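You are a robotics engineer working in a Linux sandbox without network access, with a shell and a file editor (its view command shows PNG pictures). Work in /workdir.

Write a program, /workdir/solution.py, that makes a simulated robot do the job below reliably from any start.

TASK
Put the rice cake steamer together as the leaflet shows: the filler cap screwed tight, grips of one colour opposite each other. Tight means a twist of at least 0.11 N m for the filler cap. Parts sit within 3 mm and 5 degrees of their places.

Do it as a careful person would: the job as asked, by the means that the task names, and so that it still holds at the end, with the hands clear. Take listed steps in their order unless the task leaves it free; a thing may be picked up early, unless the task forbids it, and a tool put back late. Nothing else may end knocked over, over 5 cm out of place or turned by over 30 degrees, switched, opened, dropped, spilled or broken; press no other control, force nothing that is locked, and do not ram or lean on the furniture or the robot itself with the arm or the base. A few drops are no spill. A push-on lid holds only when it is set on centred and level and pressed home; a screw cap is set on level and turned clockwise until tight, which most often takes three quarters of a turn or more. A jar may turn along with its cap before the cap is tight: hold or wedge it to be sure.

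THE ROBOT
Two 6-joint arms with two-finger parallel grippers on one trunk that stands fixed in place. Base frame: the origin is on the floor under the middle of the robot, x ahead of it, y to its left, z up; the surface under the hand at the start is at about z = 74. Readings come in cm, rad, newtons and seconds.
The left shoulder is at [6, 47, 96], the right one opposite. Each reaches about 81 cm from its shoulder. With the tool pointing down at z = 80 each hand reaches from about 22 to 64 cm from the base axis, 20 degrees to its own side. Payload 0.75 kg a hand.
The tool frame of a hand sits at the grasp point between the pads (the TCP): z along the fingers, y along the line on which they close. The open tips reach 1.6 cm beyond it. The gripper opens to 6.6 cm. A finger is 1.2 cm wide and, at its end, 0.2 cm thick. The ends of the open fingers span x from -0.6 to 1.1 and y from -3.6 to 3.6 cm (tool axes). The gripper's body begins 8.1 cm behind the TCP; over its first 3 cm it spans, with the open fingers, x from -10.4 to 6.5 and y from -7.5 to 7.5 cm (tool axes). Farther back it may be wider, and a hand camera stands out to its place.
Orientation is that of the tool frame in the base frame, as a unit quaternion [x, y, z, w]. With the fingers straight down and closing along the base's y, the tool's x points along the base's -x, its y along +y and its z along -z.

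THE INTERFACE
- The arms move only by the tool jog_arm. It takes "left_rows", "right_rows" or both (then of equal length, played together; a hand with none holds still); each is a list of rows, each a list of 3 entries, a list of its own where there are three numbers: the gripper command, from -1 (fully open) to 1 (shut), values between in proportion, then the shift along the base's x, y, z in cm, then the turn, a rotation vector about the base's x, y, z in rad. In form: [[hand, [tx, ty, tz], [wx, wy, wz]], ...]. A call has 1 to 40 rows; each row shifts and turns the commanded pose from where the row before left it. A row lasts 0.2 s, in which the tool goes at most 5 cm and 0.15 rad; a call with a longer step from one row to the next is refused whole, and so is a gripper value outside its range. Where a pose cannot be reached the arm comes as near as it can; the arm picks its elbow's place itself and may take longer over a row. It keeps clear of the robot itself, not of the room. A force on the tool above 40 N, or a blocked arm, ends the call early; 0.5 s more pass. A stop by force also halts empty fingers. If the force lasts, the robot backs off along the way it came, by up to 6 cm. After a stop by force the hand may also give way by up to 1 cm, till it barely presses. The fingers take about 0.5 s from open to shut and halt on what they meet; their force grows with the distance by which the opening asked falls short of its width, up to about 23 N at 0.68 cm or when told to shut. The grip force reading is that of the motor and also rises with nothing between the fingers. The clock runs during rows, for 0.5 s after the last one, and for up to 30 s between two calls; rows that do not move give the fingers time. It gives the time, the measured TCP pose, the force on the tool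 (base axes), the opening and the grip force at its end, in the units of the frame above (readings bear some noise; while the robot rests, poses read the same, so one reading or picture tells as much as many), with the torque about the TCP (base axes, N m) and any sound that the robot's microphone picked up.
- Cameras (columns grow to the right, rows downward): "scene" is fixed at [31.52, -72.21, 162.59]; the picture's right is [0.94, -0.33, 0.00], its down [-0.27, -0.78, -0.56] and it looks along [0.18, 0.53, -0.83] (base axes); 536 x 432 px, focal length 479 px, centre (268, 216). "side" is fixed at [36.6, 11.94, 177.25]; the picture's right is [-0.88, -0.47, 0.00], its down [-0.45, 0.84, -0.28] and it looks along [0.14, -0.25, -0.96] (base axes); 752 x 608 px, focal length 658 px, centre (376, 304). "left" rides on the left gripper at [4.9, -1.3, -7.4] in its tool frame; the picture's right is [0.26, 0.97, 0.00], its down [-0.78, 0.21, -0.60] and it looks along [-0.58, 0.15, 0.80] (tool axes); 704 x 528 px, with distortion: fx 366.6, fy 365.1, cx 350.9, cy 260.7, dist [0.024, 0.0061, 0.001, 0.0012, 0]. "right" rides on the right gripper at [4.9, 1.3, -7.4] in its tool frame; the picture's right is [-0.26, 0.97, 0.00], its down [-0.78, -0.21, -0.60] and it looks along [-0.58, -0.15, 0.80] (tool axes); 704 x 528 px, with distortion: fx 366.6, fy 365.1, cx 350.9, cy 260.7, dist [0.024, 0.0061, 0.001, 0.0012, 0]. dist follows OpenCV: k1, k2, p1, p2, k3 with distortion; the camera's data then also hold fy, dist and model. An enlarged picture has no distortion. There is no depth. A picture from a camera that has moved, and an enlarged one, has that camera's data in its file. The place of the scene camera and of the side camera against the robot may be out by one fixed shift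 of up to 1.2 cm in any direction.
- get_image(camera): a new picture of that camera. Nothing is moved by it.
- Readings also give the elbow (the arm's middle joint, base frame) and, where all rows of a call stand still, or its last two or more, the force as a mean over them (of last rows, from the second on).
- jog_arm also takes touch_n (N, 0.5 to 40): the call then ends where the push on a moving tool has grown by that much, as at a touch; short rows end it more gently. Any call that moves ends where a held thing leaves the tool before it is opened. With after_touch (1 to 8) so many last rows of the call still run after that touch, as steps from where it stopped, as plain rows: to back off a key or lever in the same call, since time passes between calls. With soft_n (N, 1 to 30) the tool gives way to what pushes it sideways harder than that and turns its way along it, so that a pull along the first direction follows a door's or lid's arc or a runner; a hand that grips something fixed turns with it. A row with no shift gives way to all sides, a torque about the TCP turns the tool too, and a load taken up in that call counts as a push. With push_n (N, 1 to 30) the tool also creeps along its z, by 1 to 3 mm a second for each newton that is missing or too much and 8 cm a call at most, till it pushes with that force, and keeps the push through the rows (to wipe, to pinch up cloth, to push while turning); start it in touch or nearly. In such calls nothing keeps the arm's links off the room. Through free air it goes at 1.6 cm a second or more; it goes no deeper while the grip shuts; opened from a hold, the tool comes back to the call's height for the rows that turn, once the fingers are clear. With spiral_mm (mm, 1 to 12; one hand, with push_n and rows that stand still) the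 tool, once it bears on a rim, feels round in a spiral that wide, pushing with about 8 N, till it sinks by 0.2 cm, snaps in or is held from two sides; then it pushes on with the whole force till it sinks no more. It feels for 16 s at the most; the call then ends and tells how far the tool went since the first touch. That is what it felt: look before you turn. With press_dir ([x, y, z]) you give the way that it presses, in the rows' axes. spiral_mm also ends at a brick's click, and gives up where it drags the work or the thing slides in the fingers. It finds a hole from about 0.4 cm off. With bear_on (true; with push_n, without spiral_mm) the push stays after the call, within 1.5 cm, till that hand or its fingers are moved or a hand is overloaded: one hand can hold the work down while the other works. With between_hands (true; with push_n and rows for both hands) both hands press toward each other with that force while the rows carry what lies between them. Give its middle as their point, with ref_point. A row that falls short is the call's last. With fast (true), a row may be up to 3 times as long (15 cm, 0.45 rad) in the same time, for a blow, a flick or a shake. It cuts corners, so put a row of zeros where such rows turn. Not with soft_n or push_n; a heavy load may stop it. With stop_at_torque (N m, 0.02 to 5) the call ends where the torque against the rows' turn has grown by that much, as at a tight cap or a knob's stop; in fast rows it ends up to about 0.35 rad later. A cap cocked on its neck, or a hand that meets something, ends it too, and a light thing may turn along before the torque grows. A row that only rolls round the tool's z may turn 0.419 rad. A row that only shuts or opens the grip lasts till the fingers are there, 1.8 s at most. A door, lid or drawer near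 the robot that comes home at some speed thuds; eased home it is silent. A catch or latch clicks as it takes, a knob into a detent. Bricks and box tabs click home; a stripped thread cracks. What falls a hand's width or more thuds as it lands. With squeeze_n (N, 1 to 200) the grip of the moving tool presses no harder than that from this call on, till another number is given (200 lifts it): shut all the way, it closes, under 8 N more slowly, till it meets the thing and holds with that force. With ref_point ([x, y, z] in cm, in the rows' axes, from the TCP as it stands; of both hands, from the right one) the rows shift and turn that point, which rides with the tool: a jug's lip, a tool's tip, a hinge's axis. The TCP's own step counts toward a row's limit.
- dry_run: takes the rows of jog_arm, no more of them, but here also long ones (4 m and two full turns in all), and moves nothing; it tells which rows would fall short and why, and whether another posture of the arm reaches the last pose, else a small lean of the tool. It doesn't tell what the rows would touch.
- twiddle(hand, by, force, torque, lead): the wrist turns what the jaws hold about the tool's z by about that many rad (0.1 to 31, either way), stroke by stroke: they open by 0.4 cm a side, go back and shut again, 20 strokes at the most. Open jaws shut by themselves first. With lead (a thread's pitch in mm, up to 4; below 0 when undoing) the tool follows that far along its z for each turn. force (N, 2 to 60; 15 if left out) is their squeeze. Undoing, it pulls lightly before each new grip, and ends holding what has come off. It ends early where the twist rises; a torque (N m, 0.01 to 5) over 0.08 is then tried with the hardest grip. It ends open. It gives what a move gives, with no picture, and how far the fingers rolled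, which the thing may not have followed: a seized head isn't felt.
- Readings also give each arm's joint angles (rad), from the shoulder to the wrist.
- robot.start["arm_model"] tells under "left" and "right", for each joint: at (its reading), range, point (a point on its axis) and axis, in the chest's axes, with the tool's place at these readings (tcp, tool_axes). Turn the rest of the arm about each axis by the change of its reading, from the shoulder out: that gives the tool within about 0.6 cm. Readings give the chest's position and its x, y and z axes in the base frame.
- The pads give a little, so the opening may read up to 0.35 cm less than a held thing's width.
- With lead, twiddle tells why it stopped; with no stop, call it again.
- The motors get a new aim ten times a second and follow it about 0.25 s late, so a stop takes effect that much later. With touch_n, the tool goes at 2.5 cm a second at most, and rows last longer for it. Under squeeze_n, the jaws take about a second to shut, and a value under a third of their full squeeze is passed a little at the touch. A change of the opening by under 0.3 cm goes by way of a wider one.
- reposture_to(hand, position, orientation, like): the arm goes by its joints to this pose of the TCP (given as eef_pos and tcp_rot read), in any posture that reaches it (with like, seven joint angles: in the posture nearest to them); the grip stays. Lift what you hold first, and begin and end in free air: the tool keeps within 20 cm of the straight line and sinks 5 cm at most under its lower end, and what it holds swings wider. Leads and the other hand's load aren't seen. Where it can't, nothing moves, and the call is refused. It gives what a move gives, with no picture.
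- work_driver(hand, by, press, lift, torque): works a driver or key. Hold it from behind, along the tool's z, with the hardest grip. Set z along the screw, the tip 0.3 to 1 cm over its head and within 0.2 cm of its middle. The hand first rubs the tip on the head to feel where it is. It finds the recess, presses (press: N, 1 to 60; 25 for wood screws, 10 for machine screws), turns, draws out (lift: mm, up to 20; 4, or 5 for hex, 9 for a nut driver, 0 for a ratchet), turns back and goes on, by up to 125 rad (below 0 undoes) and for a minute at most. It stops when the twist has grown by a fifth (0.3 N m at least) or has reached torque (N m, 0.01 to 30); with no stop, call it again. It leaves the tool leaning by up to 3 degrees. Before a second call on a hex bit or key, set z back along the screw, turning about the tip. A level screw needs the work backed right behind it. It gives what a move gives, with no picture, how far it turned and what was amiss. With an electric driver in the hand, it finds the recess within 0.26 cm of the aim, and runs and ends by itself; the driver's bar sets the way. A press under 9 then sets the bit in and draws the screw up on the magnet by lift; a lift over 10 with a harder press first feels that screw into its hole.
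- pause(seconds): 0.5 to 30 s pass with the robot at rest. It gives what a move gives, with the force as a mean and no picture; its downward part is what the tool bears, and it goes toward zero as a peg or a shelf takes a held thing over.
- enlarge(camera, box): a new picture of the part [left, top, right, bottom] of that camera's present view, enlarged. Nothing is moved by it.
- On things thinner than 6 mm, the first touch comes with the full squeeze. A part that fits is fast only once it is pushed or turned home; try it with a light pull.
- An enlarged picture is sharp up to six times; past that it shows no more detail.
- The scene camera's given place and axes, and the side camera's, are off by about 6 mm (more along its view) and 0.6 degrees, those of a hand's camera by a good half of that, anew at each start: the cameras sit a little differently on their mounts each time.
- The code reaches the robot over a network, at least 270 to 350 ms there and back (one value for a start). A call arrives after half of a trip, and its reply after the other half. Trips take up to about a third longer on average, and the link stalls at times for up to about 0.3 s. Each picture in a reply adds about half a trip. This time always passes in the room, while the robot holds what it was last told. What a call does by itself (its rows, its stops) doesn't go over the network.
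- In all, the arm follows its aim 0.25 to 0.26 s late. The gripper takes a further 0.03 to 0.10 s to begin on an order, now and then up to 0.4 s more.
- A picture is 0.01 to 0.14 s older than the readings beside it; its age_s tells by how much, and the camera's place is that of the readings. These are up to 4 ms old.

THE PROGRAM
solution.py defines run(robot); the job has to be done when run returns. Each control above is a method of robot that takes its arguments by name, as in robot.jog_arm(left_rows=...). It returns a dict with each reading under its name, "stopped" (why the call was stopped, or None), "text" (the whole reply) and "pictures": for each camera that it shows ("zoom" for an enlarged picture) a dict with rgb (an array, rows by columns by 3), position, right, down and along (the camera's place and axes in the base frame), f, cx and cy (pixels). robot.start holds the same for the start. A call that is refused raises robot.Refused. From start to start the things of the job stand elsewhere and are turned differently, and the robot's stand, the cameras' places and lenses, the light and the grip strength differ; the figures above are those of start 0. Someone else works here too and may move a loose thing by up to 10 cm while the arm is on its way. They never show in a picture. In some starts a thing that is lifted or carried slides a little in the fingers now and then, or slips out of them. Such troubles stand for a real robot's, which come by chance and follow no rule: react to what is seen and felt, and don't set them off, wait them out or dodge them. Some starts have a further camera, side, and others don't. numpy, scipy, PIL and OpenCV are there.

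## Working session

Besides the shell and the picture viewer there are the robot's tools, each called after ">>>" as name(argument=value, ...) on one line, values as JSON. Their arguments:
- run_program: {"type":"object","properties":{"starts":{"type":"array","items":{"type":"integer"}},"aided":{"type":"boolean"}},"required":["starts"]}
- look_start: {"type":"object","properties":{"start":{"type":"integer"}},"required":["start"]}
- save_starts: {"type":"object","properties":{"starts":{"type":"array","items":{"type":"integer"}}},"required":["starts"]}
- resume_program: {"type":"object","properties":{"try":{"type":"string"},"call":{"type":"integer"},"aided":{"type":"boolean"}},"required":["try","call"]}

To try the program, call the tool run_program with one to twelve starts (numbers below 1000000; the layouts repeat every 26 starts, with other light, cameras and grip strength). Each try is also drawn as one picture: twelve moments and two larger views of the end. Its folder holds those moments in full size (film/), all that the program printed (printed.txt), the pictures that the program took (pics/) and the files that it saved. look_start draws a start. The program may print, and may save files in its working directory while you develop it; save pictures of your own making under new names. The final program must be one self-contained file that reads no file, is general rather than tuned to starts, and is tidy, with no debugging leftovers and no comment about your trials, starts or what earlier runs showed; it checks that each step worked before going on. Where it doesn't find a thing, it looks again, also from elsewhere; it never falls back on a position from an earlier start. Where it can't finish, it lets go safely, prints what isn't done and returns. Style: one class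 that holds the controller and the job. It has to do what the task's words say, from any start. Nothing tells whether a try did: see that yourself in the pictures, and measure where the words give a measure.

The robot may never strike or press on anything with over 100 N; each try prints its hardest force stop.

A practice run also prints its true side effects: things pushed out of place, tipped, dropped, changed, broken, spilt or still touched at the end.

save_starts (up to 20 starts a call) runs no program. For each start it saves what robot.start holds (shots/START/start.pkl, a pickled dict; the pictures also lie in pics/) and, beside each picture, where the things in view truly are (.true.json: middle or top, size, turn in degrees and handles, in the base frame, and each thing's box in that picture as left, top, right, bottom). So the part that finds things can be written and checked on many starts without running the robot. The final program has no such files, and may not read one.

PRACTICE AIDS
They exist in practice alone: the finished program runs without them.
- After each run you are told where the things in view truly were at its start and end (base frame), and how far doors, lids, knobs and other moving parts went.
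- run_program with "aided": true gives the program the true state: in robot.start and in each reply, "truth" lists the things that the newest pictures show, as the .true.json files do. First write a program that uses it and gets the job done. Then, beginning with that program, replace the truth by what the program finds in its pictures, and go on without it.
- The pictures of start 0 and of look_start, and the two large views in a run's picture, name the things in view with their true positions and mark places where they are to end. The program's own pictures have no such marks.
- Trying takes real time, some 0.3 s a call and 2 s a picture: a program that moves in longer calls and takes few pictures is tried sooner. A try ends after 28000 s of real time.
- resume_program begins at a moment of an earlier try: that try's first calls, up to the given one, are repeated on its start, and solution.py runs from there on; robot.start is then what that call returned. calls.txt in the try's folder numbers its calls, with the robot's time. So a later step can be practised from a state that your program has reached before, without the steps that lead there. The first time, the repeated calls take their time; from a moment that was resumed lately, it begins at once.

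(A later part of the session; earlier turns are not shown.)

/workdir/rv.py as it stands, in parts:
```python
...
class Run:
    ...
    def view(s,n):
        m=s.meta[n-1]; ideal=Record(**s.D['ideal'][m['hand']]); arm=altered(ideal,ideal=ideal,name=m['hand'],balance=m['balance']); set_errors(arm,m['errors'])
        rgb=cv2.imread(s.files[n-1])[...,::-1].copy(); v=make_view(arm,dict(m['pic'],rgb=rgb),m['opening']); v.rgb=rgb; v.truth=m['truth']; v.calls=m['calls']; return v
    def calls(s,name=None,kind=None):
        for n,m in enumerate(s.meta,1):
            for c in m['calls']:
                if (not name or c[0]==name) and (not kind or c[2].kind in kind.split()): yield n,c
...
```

>>> run_program(starts=[525,526], aided=true)

```text
start 525: the program ran to its end; ended at 1644 s after 783 calls; force stops 0; side effects: none; picture: runs/023_start525/film.png
truly, at the start (base frame, cm): steamer pot middle [57.6, -8.6, 78.2], turned -92.0 degrees; splash guard middle [59.1, -47.6, 75.3], turned -50.0 degrees; steamer lid middle [60.7, 16.0, 76.9], turned -169.0 degrees; rubber seal middle [41.3, -9.8, 74.6], turned 167.0 degrees; bamboo tube middle [41.4, -30.3, 81.2], turned -94.0 degrees; woven grip middle [40.8, 4.5, 76.7], turned -58.0 degrees; rubber seal middle [33.3, 6.5, 74.6], turned -142.0 degrees; bamboo tube middle [41.0, -36.3, 81.2], turned -94.0 degrees; woven grip middle [41.2, 23.7, 76.7], turned 108.0 degrees; rubber seal middle [33.7, -15.2, 74.6], turned -172.0 degrees; bamboo tube middle [40.5, -42.3, 81.2], turned -94.0 degrees; woven grip middle [51.5, 34.0, 76.7], turned -44.0 degrees; rubber seal middle [65.4, -30.5, 74.6], turned -65.0 degrees; bamboo tube middle [40.1, -48.2, 81.2], turned -94.0 degrees; woven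 grip middle [49.1, 41.2, 76.7], turned 52.0 degrees; filler cap middle [33.8, -21.9, 74.9], turned 143.0 degrees
truly, at the end (base frame, cm): steamer pot middle [53.8, -60.9, 78.2], turned -102.0 degrees; splash guard middle [53.7, -60.9, 79.9], turned -38.0 degrees; steamer lid middle [53.8, -61.1, 84.4], turned 97.0 degrees; rubber seal middle [50.3, -65.6, 83.5], turned 171.0 degrees; bamboo tube middle [49.1, -57.5, 90.1], turned -130.0 degrees; woven grip middle [58.5, -64.6, 86.8], turned -73.0 degrees; rubber seal middle [49.2, -57.5, 83.5], turned 152.0 degrees; bamboo tube middle [50.2, -65.7, 90.1], turned -149.0 degrees; woven grip middle [57.3, -56.5, 86.8], turned -13.0 degrees; rubber seal middle [58.4, -64.6, 83.5], turned 119.0 degrees; bamboo tube middle [57.4, -56.4, 90.1], turned -120.0 degrees; woven grip middle [49.0, -57.5, 86.8], turned -159.0 degrees; rubber seal middle [57.3, -56.5, 83.5], turned -54.0 degrees; bamboo tube middle [58.4, -64.6, 90.1], turned -132.0 degrees; woven grip middle [50.1, -65.7, 86.8], turned -93.0 degrees; filler cap middle [53.8, -61.1, 84.5], turned -143.0 degrees
The steamer is put together.

start 526: the program ran to its end; ended at 1696 s after 824 calls; force stops 1, the hardest at 40 N; side effects: none; picture: runs/023_start526/film.png
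truly, at the start (base frame, cm): steamer pot middle [57.9, -1.8, 78.2], turned 102.0 degrees; splash guard middle [58.2, -30.2, 75.3], turned 138.0 degrees; steamer lid middle [61.5, 23.1, 76.9], turned 4.0 degrees; rubber seal middle [41.9, 45.4, 74.6], turned -169.0 degrees; bamboo tube middle [36.4, -24.4, 81.2], turned -82.0 degrees; woven grip middle [39.6, 20.2, 76.7], turned 43.0 degrees; rubber seal middle [41.0, 2.1, 74.6], turned -155.0 degrees; bamboo tube middle [37.3, -30.4, 81.2], turned -82.0 degrees; woven grip middle [59.8, 40.3, 76.7], turned -103.0 degrees; rubber seal middle [39.2, -11.9, 74.6], turned 89.0 degrees; bamboo tube middle [38.1, -36.3, 81.2], turned -82.0 degrees; woven grip middle [46.7, 17.6, 76.7], turned -56.0 degrees; rubber seal middle [41.3, -5.5, 74.6], turned -100.0 degrees; bamboo tube middle [39.0, -42.3, 81.2], turned -82.0 degrees; woven grip middle [49.7, 46.2, 76.7], turned -163.0 degrees; filler cap middle [34.3, -4.9, 74.9], turned 6.0 degrees
truly, at the end (base frame, cm): steamer pot middle [54.0, -38.3, 78.2], turned 100.0 degrees; splash guard middle [54.1, -38.3, 79.9], turned 157.0 degrees; steamer lid middle [54.1, -38.2, 84.4], turned -57.0 degrees; rubber seal middle [48.5, -37.0, 83.5], turned 78.0 degrees; bamboo tube middle [48.4, -37.0, 90.1], turned -93.0 degrees; woven grip middle [59.8, -39.4, 86.8], turned 30.0 degrees; rubber seal middle [52.9, -43.9, 83.5], turned -160.0 degrees; bamboo tube middle [52.9, -43.9, 90.1], turned -130.0 degrees; woven grip middle [55.3, -32.6, 86.8], turned 133.0 degrees; rubber seal middle [59.8, -39.4, 83.5], turned 54.0 degrees; bamboo tube middle [55.3, -32.6, 90.1], turned -113.0 degrees; woven grip middle [48.3, -37.0, 86.8], turned -136.0 degrees; rubber seal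 middle [55.3, -32.6, 83.5], turned -97.0 degrees; bamboo tube middle [59.8, -39.4, 90.1], turned -95.0 degrees; woven grip middle [52.8, -43.9, 86.8], turned 71.0 degrees; filler cap middle [54.1, -38.2, 84.5], turned 93.0 degrees
Setback: the right arm was stopped: stopped in row 8 (right hand): the force on the tool passed its limit at 40 N (the readings are from after the stop); the commanded pose is now the measured one
The steamer is put together.
```

```bash
cd /workdir; grep -n "seated inspect" runs/023_start525/log.txt; echo; grep -n -B14 -A14 "SETBACK" runs/023_start526/log.txt | cut -c1-260; sed -n 1,24p runs/023_start525/log.txt | cut -c1-200
```

```text
51:320   #50 seated inspect guard (57.39 -26.29 78.64) chg (0.01 -0.02 0.04) err (-0.11 -0.09 0.04) lean 0.1/0.0 sh 0.91 n 580 sc 0.54 seen 0.86
81:449   #66 seated inspect lid (53.12 -61.04 81.60) chg (0.04 -0.03 0.10) err (0.02 -0.03 0.10) lean 0.1/0.0 sh 0.64 n 132 sc 0.55 seen 0.85
110:618   #76 seated inspect cap (53.72 -60.94 83.51) chg (-0.02 0.01 0.01) err (0.02 -0.04 -0.04) lean 0.0/0.0 sh 0.90 n 35 
127:696   #84 seated inspect seal (58.36 -64.16 82.96) chg (-0.01 0.01 0.13) err (-0.04 -0.06 0.06) lean 0.0/0.0 sh 0.97 n 33 
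144:760   #92 seated inspect seal (57.42 -56.28 82.95) chg (0.09 -0.01 0.12) err (0.02 -0.08 0.05) lean 0.0/0.0 sh 1.00 n 34 
161:824   #100 seated inspect seal (50.50 -65.66 82.95) chg (0.00 -0.05 0.12) err (-0.00 -0.06 0.05) lean 0.0/0.0 sh 0.97 n 33 
178:890   #108 seated inspect seal (49.42 -57.52 82.75) chg (-0.03 0.03 -0.08) err (0.12 -0.12 -0.15) lean 0.0/0.0 sh 0.94 n 32 
195:958   #116 seated inspect tube (58.53 -64.50 84.15) chg (-0.02 0.02 0.12) err (-0.02 0.05 0.05) lean 0.7/0.0 sh 0.70 n 103 
213:1036   #124 seated inspect tube (57.41 -56.46 84.08) chg (-0.03 0.01 0.05) err (-0.04 -0.02 -0.03) lean 0.7/0.0 sh 0.72 n 107 
230:1111   #132 seated inspect tube (50.25 -65.74 84.18) chg (-0.04 -0.02 0.15) err (-0.02 0.01 0.08) lean 0.8/0.0 sh 0.69 n 102 
247:1184   #140 seated inspect tube (49.20 -57.64 84.19) chg (-0.03 -0.02 0.16) err (-0.01 -0.08 0.09) lean 1.2/0.0 sh 0.64 n 94 
265:1271   #148 seated inspect grip (58.48 -64.59 84.59) chg (0.10 0.00 0.56) err (-0.02 0.01 0.54) lean 0.0/0.0 sh 0.58 n 36 
294:1397   #161 seated inspect grip (57.31 -56.58 83.97) chg (-0.02 0.03 -0.06) err (0.01 -0.08 -0.08) lean 0.0/0.0 sh 0.66 n 40 
321:1517   #174 seated inspect grip (50.30 -65.74 83.75) chg (-0.03 -0.03 -0.28) err (0.20 -0.04 -0.30) lean 0.0/0.0 sh 0.55 n 33 
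348:1639   #187 seated inspect grip (49.21 -57.55 84.40) chg (-0.04 0.03 0.37) err (0.21 -0.05 0.35) lean 0.0/0.0 sh 0.61 n 38 

52-327   #50 held pick lid (61.46 23.15 76.13) chg (0.00 -0.06 0.01) err (-0.07 -0.04 0.03) lean 0.6/0.0 sh 0.68 n 56 
53-327   open 2.35
54-332   #51 held put_down lid (55.15 -0.03 76.27) chg (-0.01 0.00 -0.00) err (-0.05 -0.07 0.07) lean 0.8/1.0 sh 0.84 n 69 
55-338   steer True from (0.33 -0.22 1.04) to (0.01 0.06 0.07) 3s rot 0.6 F [-3.4, 2.1, -0.8] true (55.50 0.00 74.00) tilt 0.0
56-344   #52 see put_down lid (55.54 -0.18 74.00) chg (0.10 -0.07 0.00) err (-0.06 -0.08 0.00) lean 0.0/0.0 sh 0.88 n 150 sc 0.87 seen 0.74
57-344 -- call 147
58-347   #53 see confirm pot (53.57 -38.78 74.00) chg (-0.00 -0.02 0.00) err (-0.13 -0.08 0.05) lean 0.0/0.0 sh 0.90 n 143 sc 0.85 seen 0.55
59-347 INSTALL right lid (55.54 -0.18 74.00) > (53.57 -38.77 81.50) tilt 28 swing 0 0 effort 6.9
60-356   #54 see confirm lid (55.47 -0.10 74.00) chg (-0.07 0.08 0.00) err (-0.13 -0.00 0.00) lean 0.0/0.0 sh 0.80 n 134 sc 0.74 seen 0.68
61-360   #55 see confirm lid (55.43 -0.08 74.00) chg (-0.04 0.02 0.00) err (-0.17 0.02 0.00) lean 0.0/0.0 sh 0.79 n 97 sc 0.74 seen 0.68
62-366   steer True from (0.09 0.08 1.04) to (-0.10 -0.01 -0.43) 4s rot 0.2 F [-3.4, -3.1, 1.4] 
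63-369   #56 held pick lid (55.53 -0.05 75.88) chg (0.14 0.27 -0.05) err (-0.17 -0.05 0.08) lean 0.1/0.0 sh 0.80 n 55 
64-369   open 2.38
65-373   jog right STOP stopped in row 8 (right hand): the force on the tool passed its limit at 40 N (the reading roll 0.01 (54.36 -1.51 83.66) F [-8.0, -8.0, -3.3] tau 0.01 open 2.38
66:373 SETBACK RuntimeError('the right arm was stopped: stopped in row 8 (right hand): the force on the tool passed its limit at 40 N (the readings are from after the stop); the commanded pose is now the measured one') []
67-378   #57 held put_down lid (53.05 -14.24 75.42) chg (0.00 0.02 -0.02) err (-0.21 -0.10 0.02) lean 1.0/1.0 sh 0.76 n 67 
68-384   steer True from (-0.01 0.07 1.26) to (0.03 -0.09 0.06) 4s rot 0.4 F [-2.1, -1.9, 2.1] true (53.70 -14.10 74.00) tilt 0.0
69-390   #58 see put_down lid (53.59 -14.17 74.00) chg (0.15 -0.06 0.00) err (-0.11 -0.07 0.00) lean 0.0/0.0 sh 0.85 n 137 sc 0.76 seen 0.68
70-394 -- call 176
71-397   #59 see confirm pot (53.56 -38.74 74.00) chg (-0.01 0.04 0.00) err (-0.14 -0.04 0.05) lean 0.0/0.0 sh 0.90 n 145 sc 0.87 seen 0.57
72-397 INSTALL right lid (53.59 -14.17 74.00) > (53.57 -38.78 81.50) tilt 10 swing 0 0 effort 4.7
73-401   #60 see confirm lid (53.60 -14.18 74.00) chg (0.01 -0.00 0.00) err (-0.10 -0.08 0.00) lean 0.0/0.0 sh 0.95 n 173 sc 0.96 seen 0.76
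74-404   #61 see confirm lid (53.58 -14.17 74.00) chg (-0.01 0.00 0.00) err (-0.12 -0.07 0.00) lean 0.0/0.0 sh 0.89 n 118 sc 0.87 seen 0.70
75-411   steer True from (0.06 -0.03 0.97) to (-0.07 0.01 -0.11) 4s rot 0.3 F [3.1, 2.9, 1.8] 
76-414   #62 held pick lid (53.26 -14.25 75.80) chg (-0.05 0.07 -0.04) err (-0.14 -0.02 0.00) lean 0.6/1.0 sh 0.84 n 68 
77-414   open 2.35
78-420   #63 held enter lid (53.46 -38.52 85.48) chg (-0.03 0.01 0.02) err (-0.14 -0.02 0.08) lean 0.1/0.0 sh 0.85 n 69 
79-424   #64 held enter lid (53.59 -38.80 84.10) chg (-0.01 0.00 0.01) err (-0.12 0.00 0.10) lean 0.1/0.0 sh 0.85 n 69 
80-432   steer True from (0.03 -0.05 1.25) to (0.10 0.02 -0.20) 8s rot 0.2 F [-0.8, -0.8, 0.1] true (53.80 -38.70 82.60) tilt 0.0
162 SURVEY [ 30.17 -74.97  74.5   55.03] real 270
162    left (-1.76 -0.30 2.37 13.47 38.95 61.77) (0.63 -0.17 -0.04) (-0.08 -0.40 0.07) (0.84 0.97 1.23)
162    right (-3.54 -0.67 3.18 18.75 -6.88 53.31) (-0.11 -0.30 0.15) (-0.32 -0.41 0.41) (0.76 0.97 1.35)
162    cap  (33.68 -21.94 74.00) err (-0.12 -0.04 0.05)
162    grip green (48.78 41.18 74.00) err (-0.32 -0.02 0.05)
162    grip green (40.94 23.60 74.00) err (-0.26 -0.10 0.05)
162    grip purple (51.22 33.93 74.00) err (-0.28 -0.07 0.05)
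162    grip purple (40.54 4.42 74.00) err (-0.26 -0.08 0.05)
162    tube  (40.87 -36.39 75.20) err (-0.13 -0.09 0.00)
162    tube  (40.47 -42.38 75.20) err (-0.03 -0.08 0.00)
162    tube  (41.24 -30.39 75.20) err (-0.16 -0.09 0.00)
162    tube  (40.04 -48.38 75.20) err (-0.06 -0.18 0.00)
162    pot  (57.49 -8.58 74.00) err (-0.11 0.02 0.05)
162    lid  (60.48 15.95 74.00) err (-0.22 -0.05 0.00)
162    guard  (59.00 -47.62 74.00) err (-0.10 -0.02 0.00)
162    seal  (33.54 -15.29 74.00) err (-0.16 -0.09 0.00)
162    seal  (33.07 6.45 74.00) err (-0.23 -0.05 0.00)
162    seal  (41.15 -9.83 74.00) err (-0.15 -0.03 0.00)
162    seal  (65.26 -30.60 74.00) err (-0.14 -0.10 0.00)
162 -- call 71
162 ROUTES ([array([ 57.97, -27.17,  74.  ])], [array([ 51.97, -61.17,  74.  ])]) real 327
162 HOP right seal (65.26 -30.60 74.00) > (42.07 -19.07 74.00) tilt 10 swing 0 0 effort 4.5
200   #35 see confirm seal (65.28 -30.54 74.00) chg (0.01 0.06 0.00) err (-0.12 -0.04 0.00) lean 0.0/0.0 sh 0.79 n 53 sc 0.67 seen 1.00
203   #36 see confirm seal (65.27 -30.54 74.00) chg (-0.01 0.01 0.00) err (-0.13 -0.04 0.00) lean 0.0/0.0 sh 0.83 n 54 sc 0.75 seen 1.00
```

```bash
cd /workdir; python rv.py 023_start525 148 161 174 187; sed -n 1,58p runs/023_start526/log.txt | cut -c1-200; cat t4.py; ls runs/023_start526/film
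```

```text
148 measure_seated inspect grip [ 58.48 -64.59  84.59] 0.58
161 measure_seated inspect grip [ 57.31 -56.58  83.97] 0.66
174 measure_seated inspect grip [ 50.3  -65.74  83.75] 0.55
187 measure_seated inspect grip [ 49.21 -57.55  84.4 ] 0.61
165 SURVEY [ 30.43 -65.11  74.5   64.89] real 279
165    left (-1.82 -4.95 5.00 -0.66 38.53 36.65) (0.73 0.11 -0.11) (0.34 -0.05 -0.00) (0.86 0.98 1.18)
165    right (-17.89 -8.94 -0.21 57.12 20.21 -16.82) (0.35 -0.37 0.12) (0.02 -0.17 -0.39) (0.87 0.98 1.16)
165    cap  (34.18 -5.02 74.00) err (-0.12 -0.12 0.05)
165    grip green (59.63 40.09 74.00) err (-0.17 -0.21 0.05)
165    grip green (49.54 46.04 74.00) err (-0.16 -0.16 0.05)
165    grip purple (39.42 20.09 74.00) err (-0.18 -0.11 0.05)
165    grip purple (46.55 17.56 74.00) err (-0.15 -0.04 0.05)
165    tube  (37.97 -36.42 75.20) err (-0.13 -0.12 0.00)
165    tube  (37.08 -30.48 75.20) err (-0.22 -0.08 0.00)
165    tube  (38.78 -42.29 75.20) err (-0.22 0.01 0.00)
165    tube  (36.26 -24.56 75.20) err (-0.14 -0.16 0.00)
165    pot  (57.79 -1.90 74.00) err (-0.11 -0.10 0.05)
165    lid  (61.39 23.02 74.00) err (-0.11 -0.08 0.00)
165    guard  (58.08 -30.35 74.00) err (-0.12 -0.15 0.00)
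165    seal  (39.03 -11.91 74.00) err (-0.17 -0.01 0.00)
165    seal  (40.82 2.00 74.00) err (-0.18 -0.10 0.00)
165    seal  (41.18 -5.52 74.00) err (-0.12 -0.02 0.00)
165    seal  (41.74 45.25 74.00) err (-0.16 -0.15 0.00)
165 -- call 71
165 ROUTES ([array([54.23, -9.31, 74.  ])], [array([ 54.23, -39.31,  74.  ])]) real 317
165 DRAG right (57.79 -1.90 74.00) > (54.23 -9.31 74.00) cost 2.1
203   #35 see drag pot (57.82 -1.92 74.00) chg (0.03 -0.01 0.00) err (-0.08 -0.12 0.05) lean 0.0/0.0 sh 0.96 n 225 sc 0.91 seen 0.84
218   #36 see drag pot (54.52 -8.71 74.00) chg (0.28 0.60 0.00) err (-0.08 -0.11 0.05) lean 0.0/0.0 sh 0.99 n 228 sc 0.96 seen 0.82
218 -- call 81
222   #37 see confirm pot (54.48 -8.74 74.00) chg (-0.04 -0.03 0.00) err (-0.12 -0.14 0.05) lean 0.0/0.0 sh 0.98 n 158 sc 0.98 seen 0.59
222 INSTALL right guard (58.08 -30.35 74.00) > (54.52 -8.71 78.60) tilt 20 swing 0 0 effort 6.6
225   #38 see confirm guard (58.07 -30.32 74.00) chg (-0.01 0.03 0.00) err (-0.13 -0.12 0.00) lean 0.0/0.0 sh 1.00 n 480 sc 0.95 seen 0.76
229   #39 see confirm guard (58.09 -30.34 74.00) chg (0.02 -0.02 0.00) err (-0.11 -0.14 0.00) lean 0.0/0.0 sh 0.92 n 368 sc 0.94 seen 0.63
235   steer True from (0.00 -0.05 0.95) to (0.11 0.02 0.06) 3s rot 0.6 F [2.0, 1.0, 3.7] 
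239   #40 held pick guard (57.98 -30.31 76.26) chg (-0.13 0.05 -0.04) err (-0.22 -0.11 0.06) lean 0.1/0.0 sh 0.94 n 271 
239   open 1.7
244   #41 held enter guard (54.44 -8.71 85.71) chg (-0.01 -0.00 0.01) err (-0.16 -0.01 0.01) lean 0.2/0.0 sh 0.90 n 261 
248   #42 held enter guard (54.46 -8.69 83.78) chg (0.00 0.00 -0.00) err (-0.14 -0.08 0.08) lean 0.4/0.0 sh 0.91 n 262 
257   steer True from (-0.01 0.05 0.93) to (0.08 0.05 -0.44) 9s rot 0.4 F [2.6, 2.1, 0.1] true (54.80 -8.60 82.40) tilt 1.0
265   wiggle from (0.08 0.05 0.91) to (-0.02 0.15 0.30) F [-1.4, -1.3, 0.4] true (54.70 -8.50 81.80) 1
269   wiggle from (-0.02 0.15 0.30) to (-0.10 -0.02 -0.26) F [5.4, 3.5, 1.3] true (54.60 -8.60 81.30) 1
269   #43 held enter guard (54.44 -8.69 81.28) chg (0.01 0.01 -0.01) err (-0.17 -0.09 -0.02) lean 0.7/1.0 sh 0.93 n 265 
269   ENTER guard True
275   steer True from (-0.06 0.02 0.70) to (0.08 0.00 0.04) 3s rot 0.3 F [-1.2, -1.1, 4.3] true (54.70 -8.60 78.70) tilt 1.0
283   #45 see inspect pot (54.45 -8.61 74.00) chg (-0.02 0.14 0.00) err (-0.15 -0.01 0.05) lean 0.0/0.0 sh 0.92 n 183 sc 0.89 seen 0.71
283   #45 seated inspect guard (54.55 -8.63 78.63) chg (0.09 -0.02 0.03) err (-0.15 -0.02 0.03) lean 0.0/0.0 sh 0.90 n 561 sc 0.56 seen 0.80
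283 -- call 117
283 DRAG right (54.45 -8.61 74.00) > (54.23 -39.31 74.00) cost 2.0
287   #46 see drag pot (54.46 -8.63 74.00) chg (0.01 -0.03 0.00) err (-0.14 -0.03 0.05) lean 0.0/0.0 sh 0.90 n 211 sc 0.80 seen 0.87
308   #47 see drag pot (53.57 -38.77 74.00) chg (-0.66 0.54 0.00) err (-0.13 -0.07 0.05) lean 0.0/0.0 sh 0.90 n 210 sc 0.80 seen 0.84
308 -- call 126
308 HOP left lid (61.39 23.02 74.00) > (55.43 -0.11 74.00) tilt 28 swing -12 0 effort 6.6
315   #48 see confirm lid (61.38 23.05 74.00) chg (-0.01 0.04 0.00) err (-0.12 -0.05 0.00) lean 0.0/0.0 sh 0.87 n 148 sc 0.80 seen 0.74
318   #49 see confirm lid (61.40 23.05 74.00) chg (0.01 -0.01 0.00) err (-0.10 -0.05 0.00) lean 0.0/0.0 sh 0.84 n 127 sc 0.71 seen 0.73
323   steer True from (0.00 -0.07 0.87) to (0.08 0.07 0.01) 3s rot 0.3 F [-5.9, 0.9, 2.3] 
327   #50 held pick lid (61.46 23.15 76.13) chg (0.00 -0.06 0.01) err (-0.07 -0.04 0.03) lean 0.6/0.0 sh 0.68 n 56 
327   open 2.35
332   #51 held put_down lid (55.15 -0.03 76.27) chg (-0.01 0.00 -0.00) err (-0.05 -0.07 0.07) lean 0.8/1.0 sh 0.84 n 69 
338   steer True from (0.33 -0.22 1.04) to (0.01 0.06 0.07) 3s rot 0.6 F [-3.4, 2.1, -0.8] true (55.50 0.00 74.00) tilt 0.0
344   #52 see put_down lid (55.54 -0.18 74.00) chg (0.10 -0.07 0.00) err (-0.06 -0.08 0.00) lean 0.0/0.0 sh 0.88 n 150 sc 0.87 seen 0.74
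344 -- call 147
347   #53 see confirm pot (53.57 -38.78 74.00) chg (-0.00 -0.02 0.00) err (-0.13 -0.08 0.05) lean 0.0/0.0 sh 0.90 n 143 sc 0.85 seen 0.55
import pickle,sys,numpy as np
np.set_printoptions(precision=2,suppress=True,linewidth=200)
D=pickle.load(open(f'runs/{sys.argv[1]}/meta.pkl','rb'))
for r in D['trace']:
    if float(sys.argv[2])<=r['t']<=float(sys.argv[3]):
        print(r['t'],r['arm'],r['who'],r['pose'][0],'F',r['F'],[t for t in r['truth'] if sys.argv[4] in t[0]])
        if len(sys.argv)>5: print(np.cumsum([s[0] for s in r['steps']],0))
00_0s.png
01_42s.png
02_109s.png
03_159s.png
04_265s.png
05_378s.png
06_593s.png
07_821s.png
08_1071s.png
09_1256s.png
10_1471s.png
11_1696s.png
```

View /workdir/tmp/m1.png

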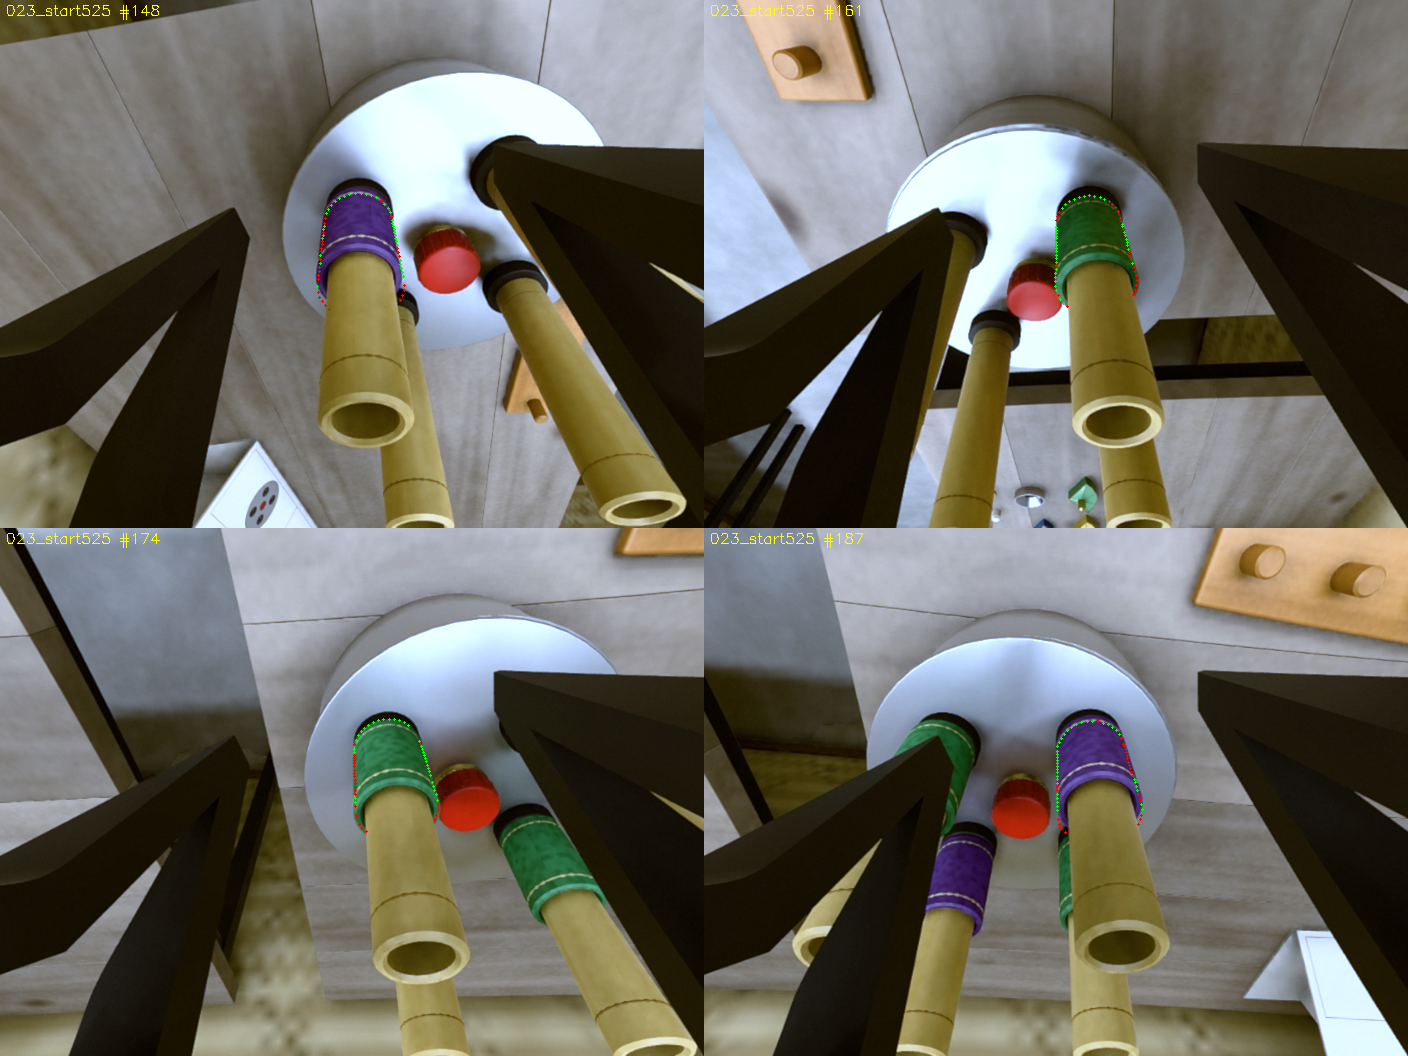

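```bash
cd /workdir; python t4.py 023_start526 360 380 lid 1; cat > g1.py <<'E'
exec(open('rv.py').read().split("if __name__")[0])
import os
rows=[]
for d in sorted(os.listdir('runs')):
    if d[:3] in('018','020','021','023') and os.path.exists(f'runs/{d}/meta.pkl'):
        try: R=Run(d)
        except Exception as e: print(d,'skip',e); continue
        for n,c in R.calls('measure_seated'):
            v=R.view(n); rows.append((d,n,c,v))
            v.image=np.float16(v.image)
pickle.dump(rows,open('tmp/seated.pkl','wb')); print(len(rows))
E
df -h /workdir | tail -1; free -g | head -2
```

```text
361.6 right follow [55.26 -0.26 79.17] F [2.7, 2.2, 2.7] [('steamer lid', [55.6, -0.1, 76.9], 0)]
[[-0.37 -0.23 -1.27]
 [-0.5  -0.28 -2.  ]
 [-0.5  -0.28 -2.  ]]
363.1 right steer [55.07 -0.41 78.44] F [3.9, 3.9, 1.7] [('steamer lid', [55.6, -0.1, 76.9], 0)]
[[-0.05 -0.04 -0.23]
 [-0.1  -0.08 -0.45]
 [-0.1  -0.08 -0.45]]
364.5 right steer [55.01 -0.45 77.83] F [-13.5, -12.0, 1.7] [('steamer lid', [55.6, -0.1, 76.9], 0)]
[[ 0.13 -0.05 -0.15]
 [ 0.25 -0.1  -0.3 ]
 [ 0.25 -0.1  -0.3 ]]
365.9 right steer [55.06 -0.35 77.7 ] F [-3.4, -3.1, 1.4] [('steamer lid', [55.6, -0.1, 76.9], 0)]
[[0.08 0.05 0.  ]
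 [0.15 0.09 0.01]
 [0.15 0.09 0.01]]
367.3 right set_fingers [55.18 -0.35 77.86] F [-0.1, 0.0, 2.8] [('steamer lid', [55.8, 0.3, 76.9], 0)]
[[0. 0. 0.]]
369.4 right follow [55.09 -0.63 79.66] F [8.8, 9.2, -6.7] [('steamer lid', [55.7, 0.0, 78.7], 0)]
[[0.35 0.18 3.08]
 [0.33 0.14 3.71]
 [0.3  0.1  4.3 ]
 [0.54 0.32 5.58]
 [0.53 0.3  5.89]
 [0.53 0.3  5.89]]
372.6 right follow [54.36 -1.51 83.66] F [-8.0, -8.0, -3.3] [('steamer lid', [54.9, -1.0, 82.6], 5)]
[[  0.01   0.03   1.15]
 [ -0.06  -0.09   3.14]
 [ -0.39   0.05   5.13]
 [ -0.46  -0.07   7.12]
 [ -0.53  -0.2    9.12]
 [ -0.6   -0.23  10.11]
 [ -0.53  -1.61   9.44]
 [ -0.61  -3.8    9.26]
 [ -0.75  -5.93   9.09]
 [ -0.87  -8.07   8.92]
 [ -1.   -10.21   8.77]
 [ -1.12 -12.35   8.62]
 [ -1.24 -14.49   8.48]
 [ -1.36 -16.63   8.35]
 [ -1.48 -18.78   8.23]
 [ -1.6  -20.92   8.12]
 [ -1.71 -23.06   8.01]
 [ -1.83 -25.21   7.92]
 [ -1.94 -27.36   7.83]
 [ -2.05 -29.51   7.75]
 [ -2.16 -31.66   7.68]
 [ -2.29 -33.77   7.61]
 [ -2.4  -35.92   7.55]
 [ -2.51 -38.07   7.5 ]
 [ -2.57 -39.15   7.48]
 [ -2.76 -39.18   5.3 ]
 [ -2.76 -39.18   5.3 ]]
374.7 right follow [54.51 -1.1  87.04] F [-2.6, -2.7, -6.3] [('steamer lid', [55.0, -0.6, 86.0], 4)]
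[[0.21 0.2  2.25]
 [0.18 0.16 2.88]
 [0.16 0.12 3.5 ]
 [0.14 0.08 4.12]
 [0.12 0.06 4.43]
 [0.12 0.06 4.43]]
377.6 right follow [ 52.61 -14.66  79.28] F [8.9, 7.0, -6.7] [('steamer lid', [53.3, -14.1, 78.3], 1)]
[[ -0.17  -0.16  -0.57]
 [ -0.26  -1.1   -1.14]
 [ -0.48  -2.96  -2.26]
 [ -0.68  -4.81  -3.37]
 [ -0.89  -6.67  -4.47]
 [ -1.09  -8.53  -5.55]
 [ -1.29 -10.39  -6.63]
 [ -1.49 -12.24  -7.7 ]
 [ -1.58 -13.17  -8.23]
 [ -1.58 -13.17  -8.23]]
379.4 right follow [ 52.96 -14.51  79.13] F [1.5, 1.2, 0.4] [('steamer lid', [53.6, -14.0, 78.1], 1)]
[[-0.2  -0.19 -3.06]
 [-0.2  -0.19 -3.06]]
/dev/vda        252G  8.1G   74G  10% /
               total        used        free      shared  buff/cache   available
Mem:               3           0           3           0           0           3
```

```bash
cd /workdir; for k in guard lid cap seal tube grip; do echo -n "$k: "; cat runs/0{18,20,21,23}_*/log.txt | grep "seated inspect $k" | sed 's/.* sh \([0-9.]*\) .*/\1/' | sort -n | python -c "
import sys,numpy as np
x=np.array([float(l) for l in sys.stdin]); print(len(x),np.percentile(x,[0,2,5,10,25,50,75]).round(2))"; done; grep -h "STOP stopped" runs/0{18,20,21,23}_*/log.txt | grep -v "torque" | cut -c1-220
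```

```text
guard: 26 [0.18 0.54 0.9  0.9  0.91 0.91 0.91]
lid: 25 [0.62 0.63 0.65 0.72 0.77 0.83 0.86]
cap: 30 [0.   0.   0.   0.   0.8  0.9  0.95]
seal: 97 [0.24 0.94 0.94 0.97 0.97 1.   1.  ]
tube: 92 [0.59 0.63 0.65 0.68 0.73 0.78 0.82]
grip: 96 [0.41 0.44 0.51 0.52 0.58 0.73 0.84]
247   jog right STOP stopped in row 15 (right hand): the held thing left the tool; the commanded pose is now th roll 0.01 (55.35 -17.47 87.81) F [10.2, 6.5, -1.4] tau -0.07 open 0.0
770   jog right STOP stopped in row 7 (right hand): the force on the tool passed its limit at 41 N (the reading roll -0.07 (60.42 -48.25 81.09) F [6.1, -1.8, 6.6] tau 0.09 open 3.63
777   jog right STOP stopped in row 6 (right hand): the force on the tool passed its limit at 40 N (the reading roll -0.07 (60.81 -47.91 81.22) F [6.3, -1.3, 7.2] tau 0.18 open 3.62
346   jog right STOP stopped in row 1 (right hand): the force on the tool passed its limit at 40 N (the reading roll 0.02 (38.49 -25.69 75.73) F [1.2, 2.2, 4.8] tau -0.07 open 4.29
447   jog left STOP stopped in row 4 (left hand): the force on the tool passed its limit at 40 N (the readings roll 0.51 (67.92 16.69 78.28) F [-12.2, 4.2, -0.8] tau 0.04 open 2.37
279   jog right STOP stopped in row 9 (right hand): the held thing left the tool; the commanded pose is now the roll -0.02 (54.85 -32.37 88.90) F [4.1, 1.9, 0.9] tau -0.00 open 0.0
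408   jog left STOP stopped in row 6 (left hand): the arm was blocked; the commanded pose is now the measured  roll 0.39 (68.76 16.70 81.00) F [6.3, -3.2, -0.6] tau -0.04 open 2.34
373   jog right STOP stopped in row 8 (right hand): the force on the tool passed its limit at 40 N (the reading roll 0.01 (54.36 -1.51 83.66) F [-8.0, -8.0, -3.3] tau 0.01 open 2.38
```

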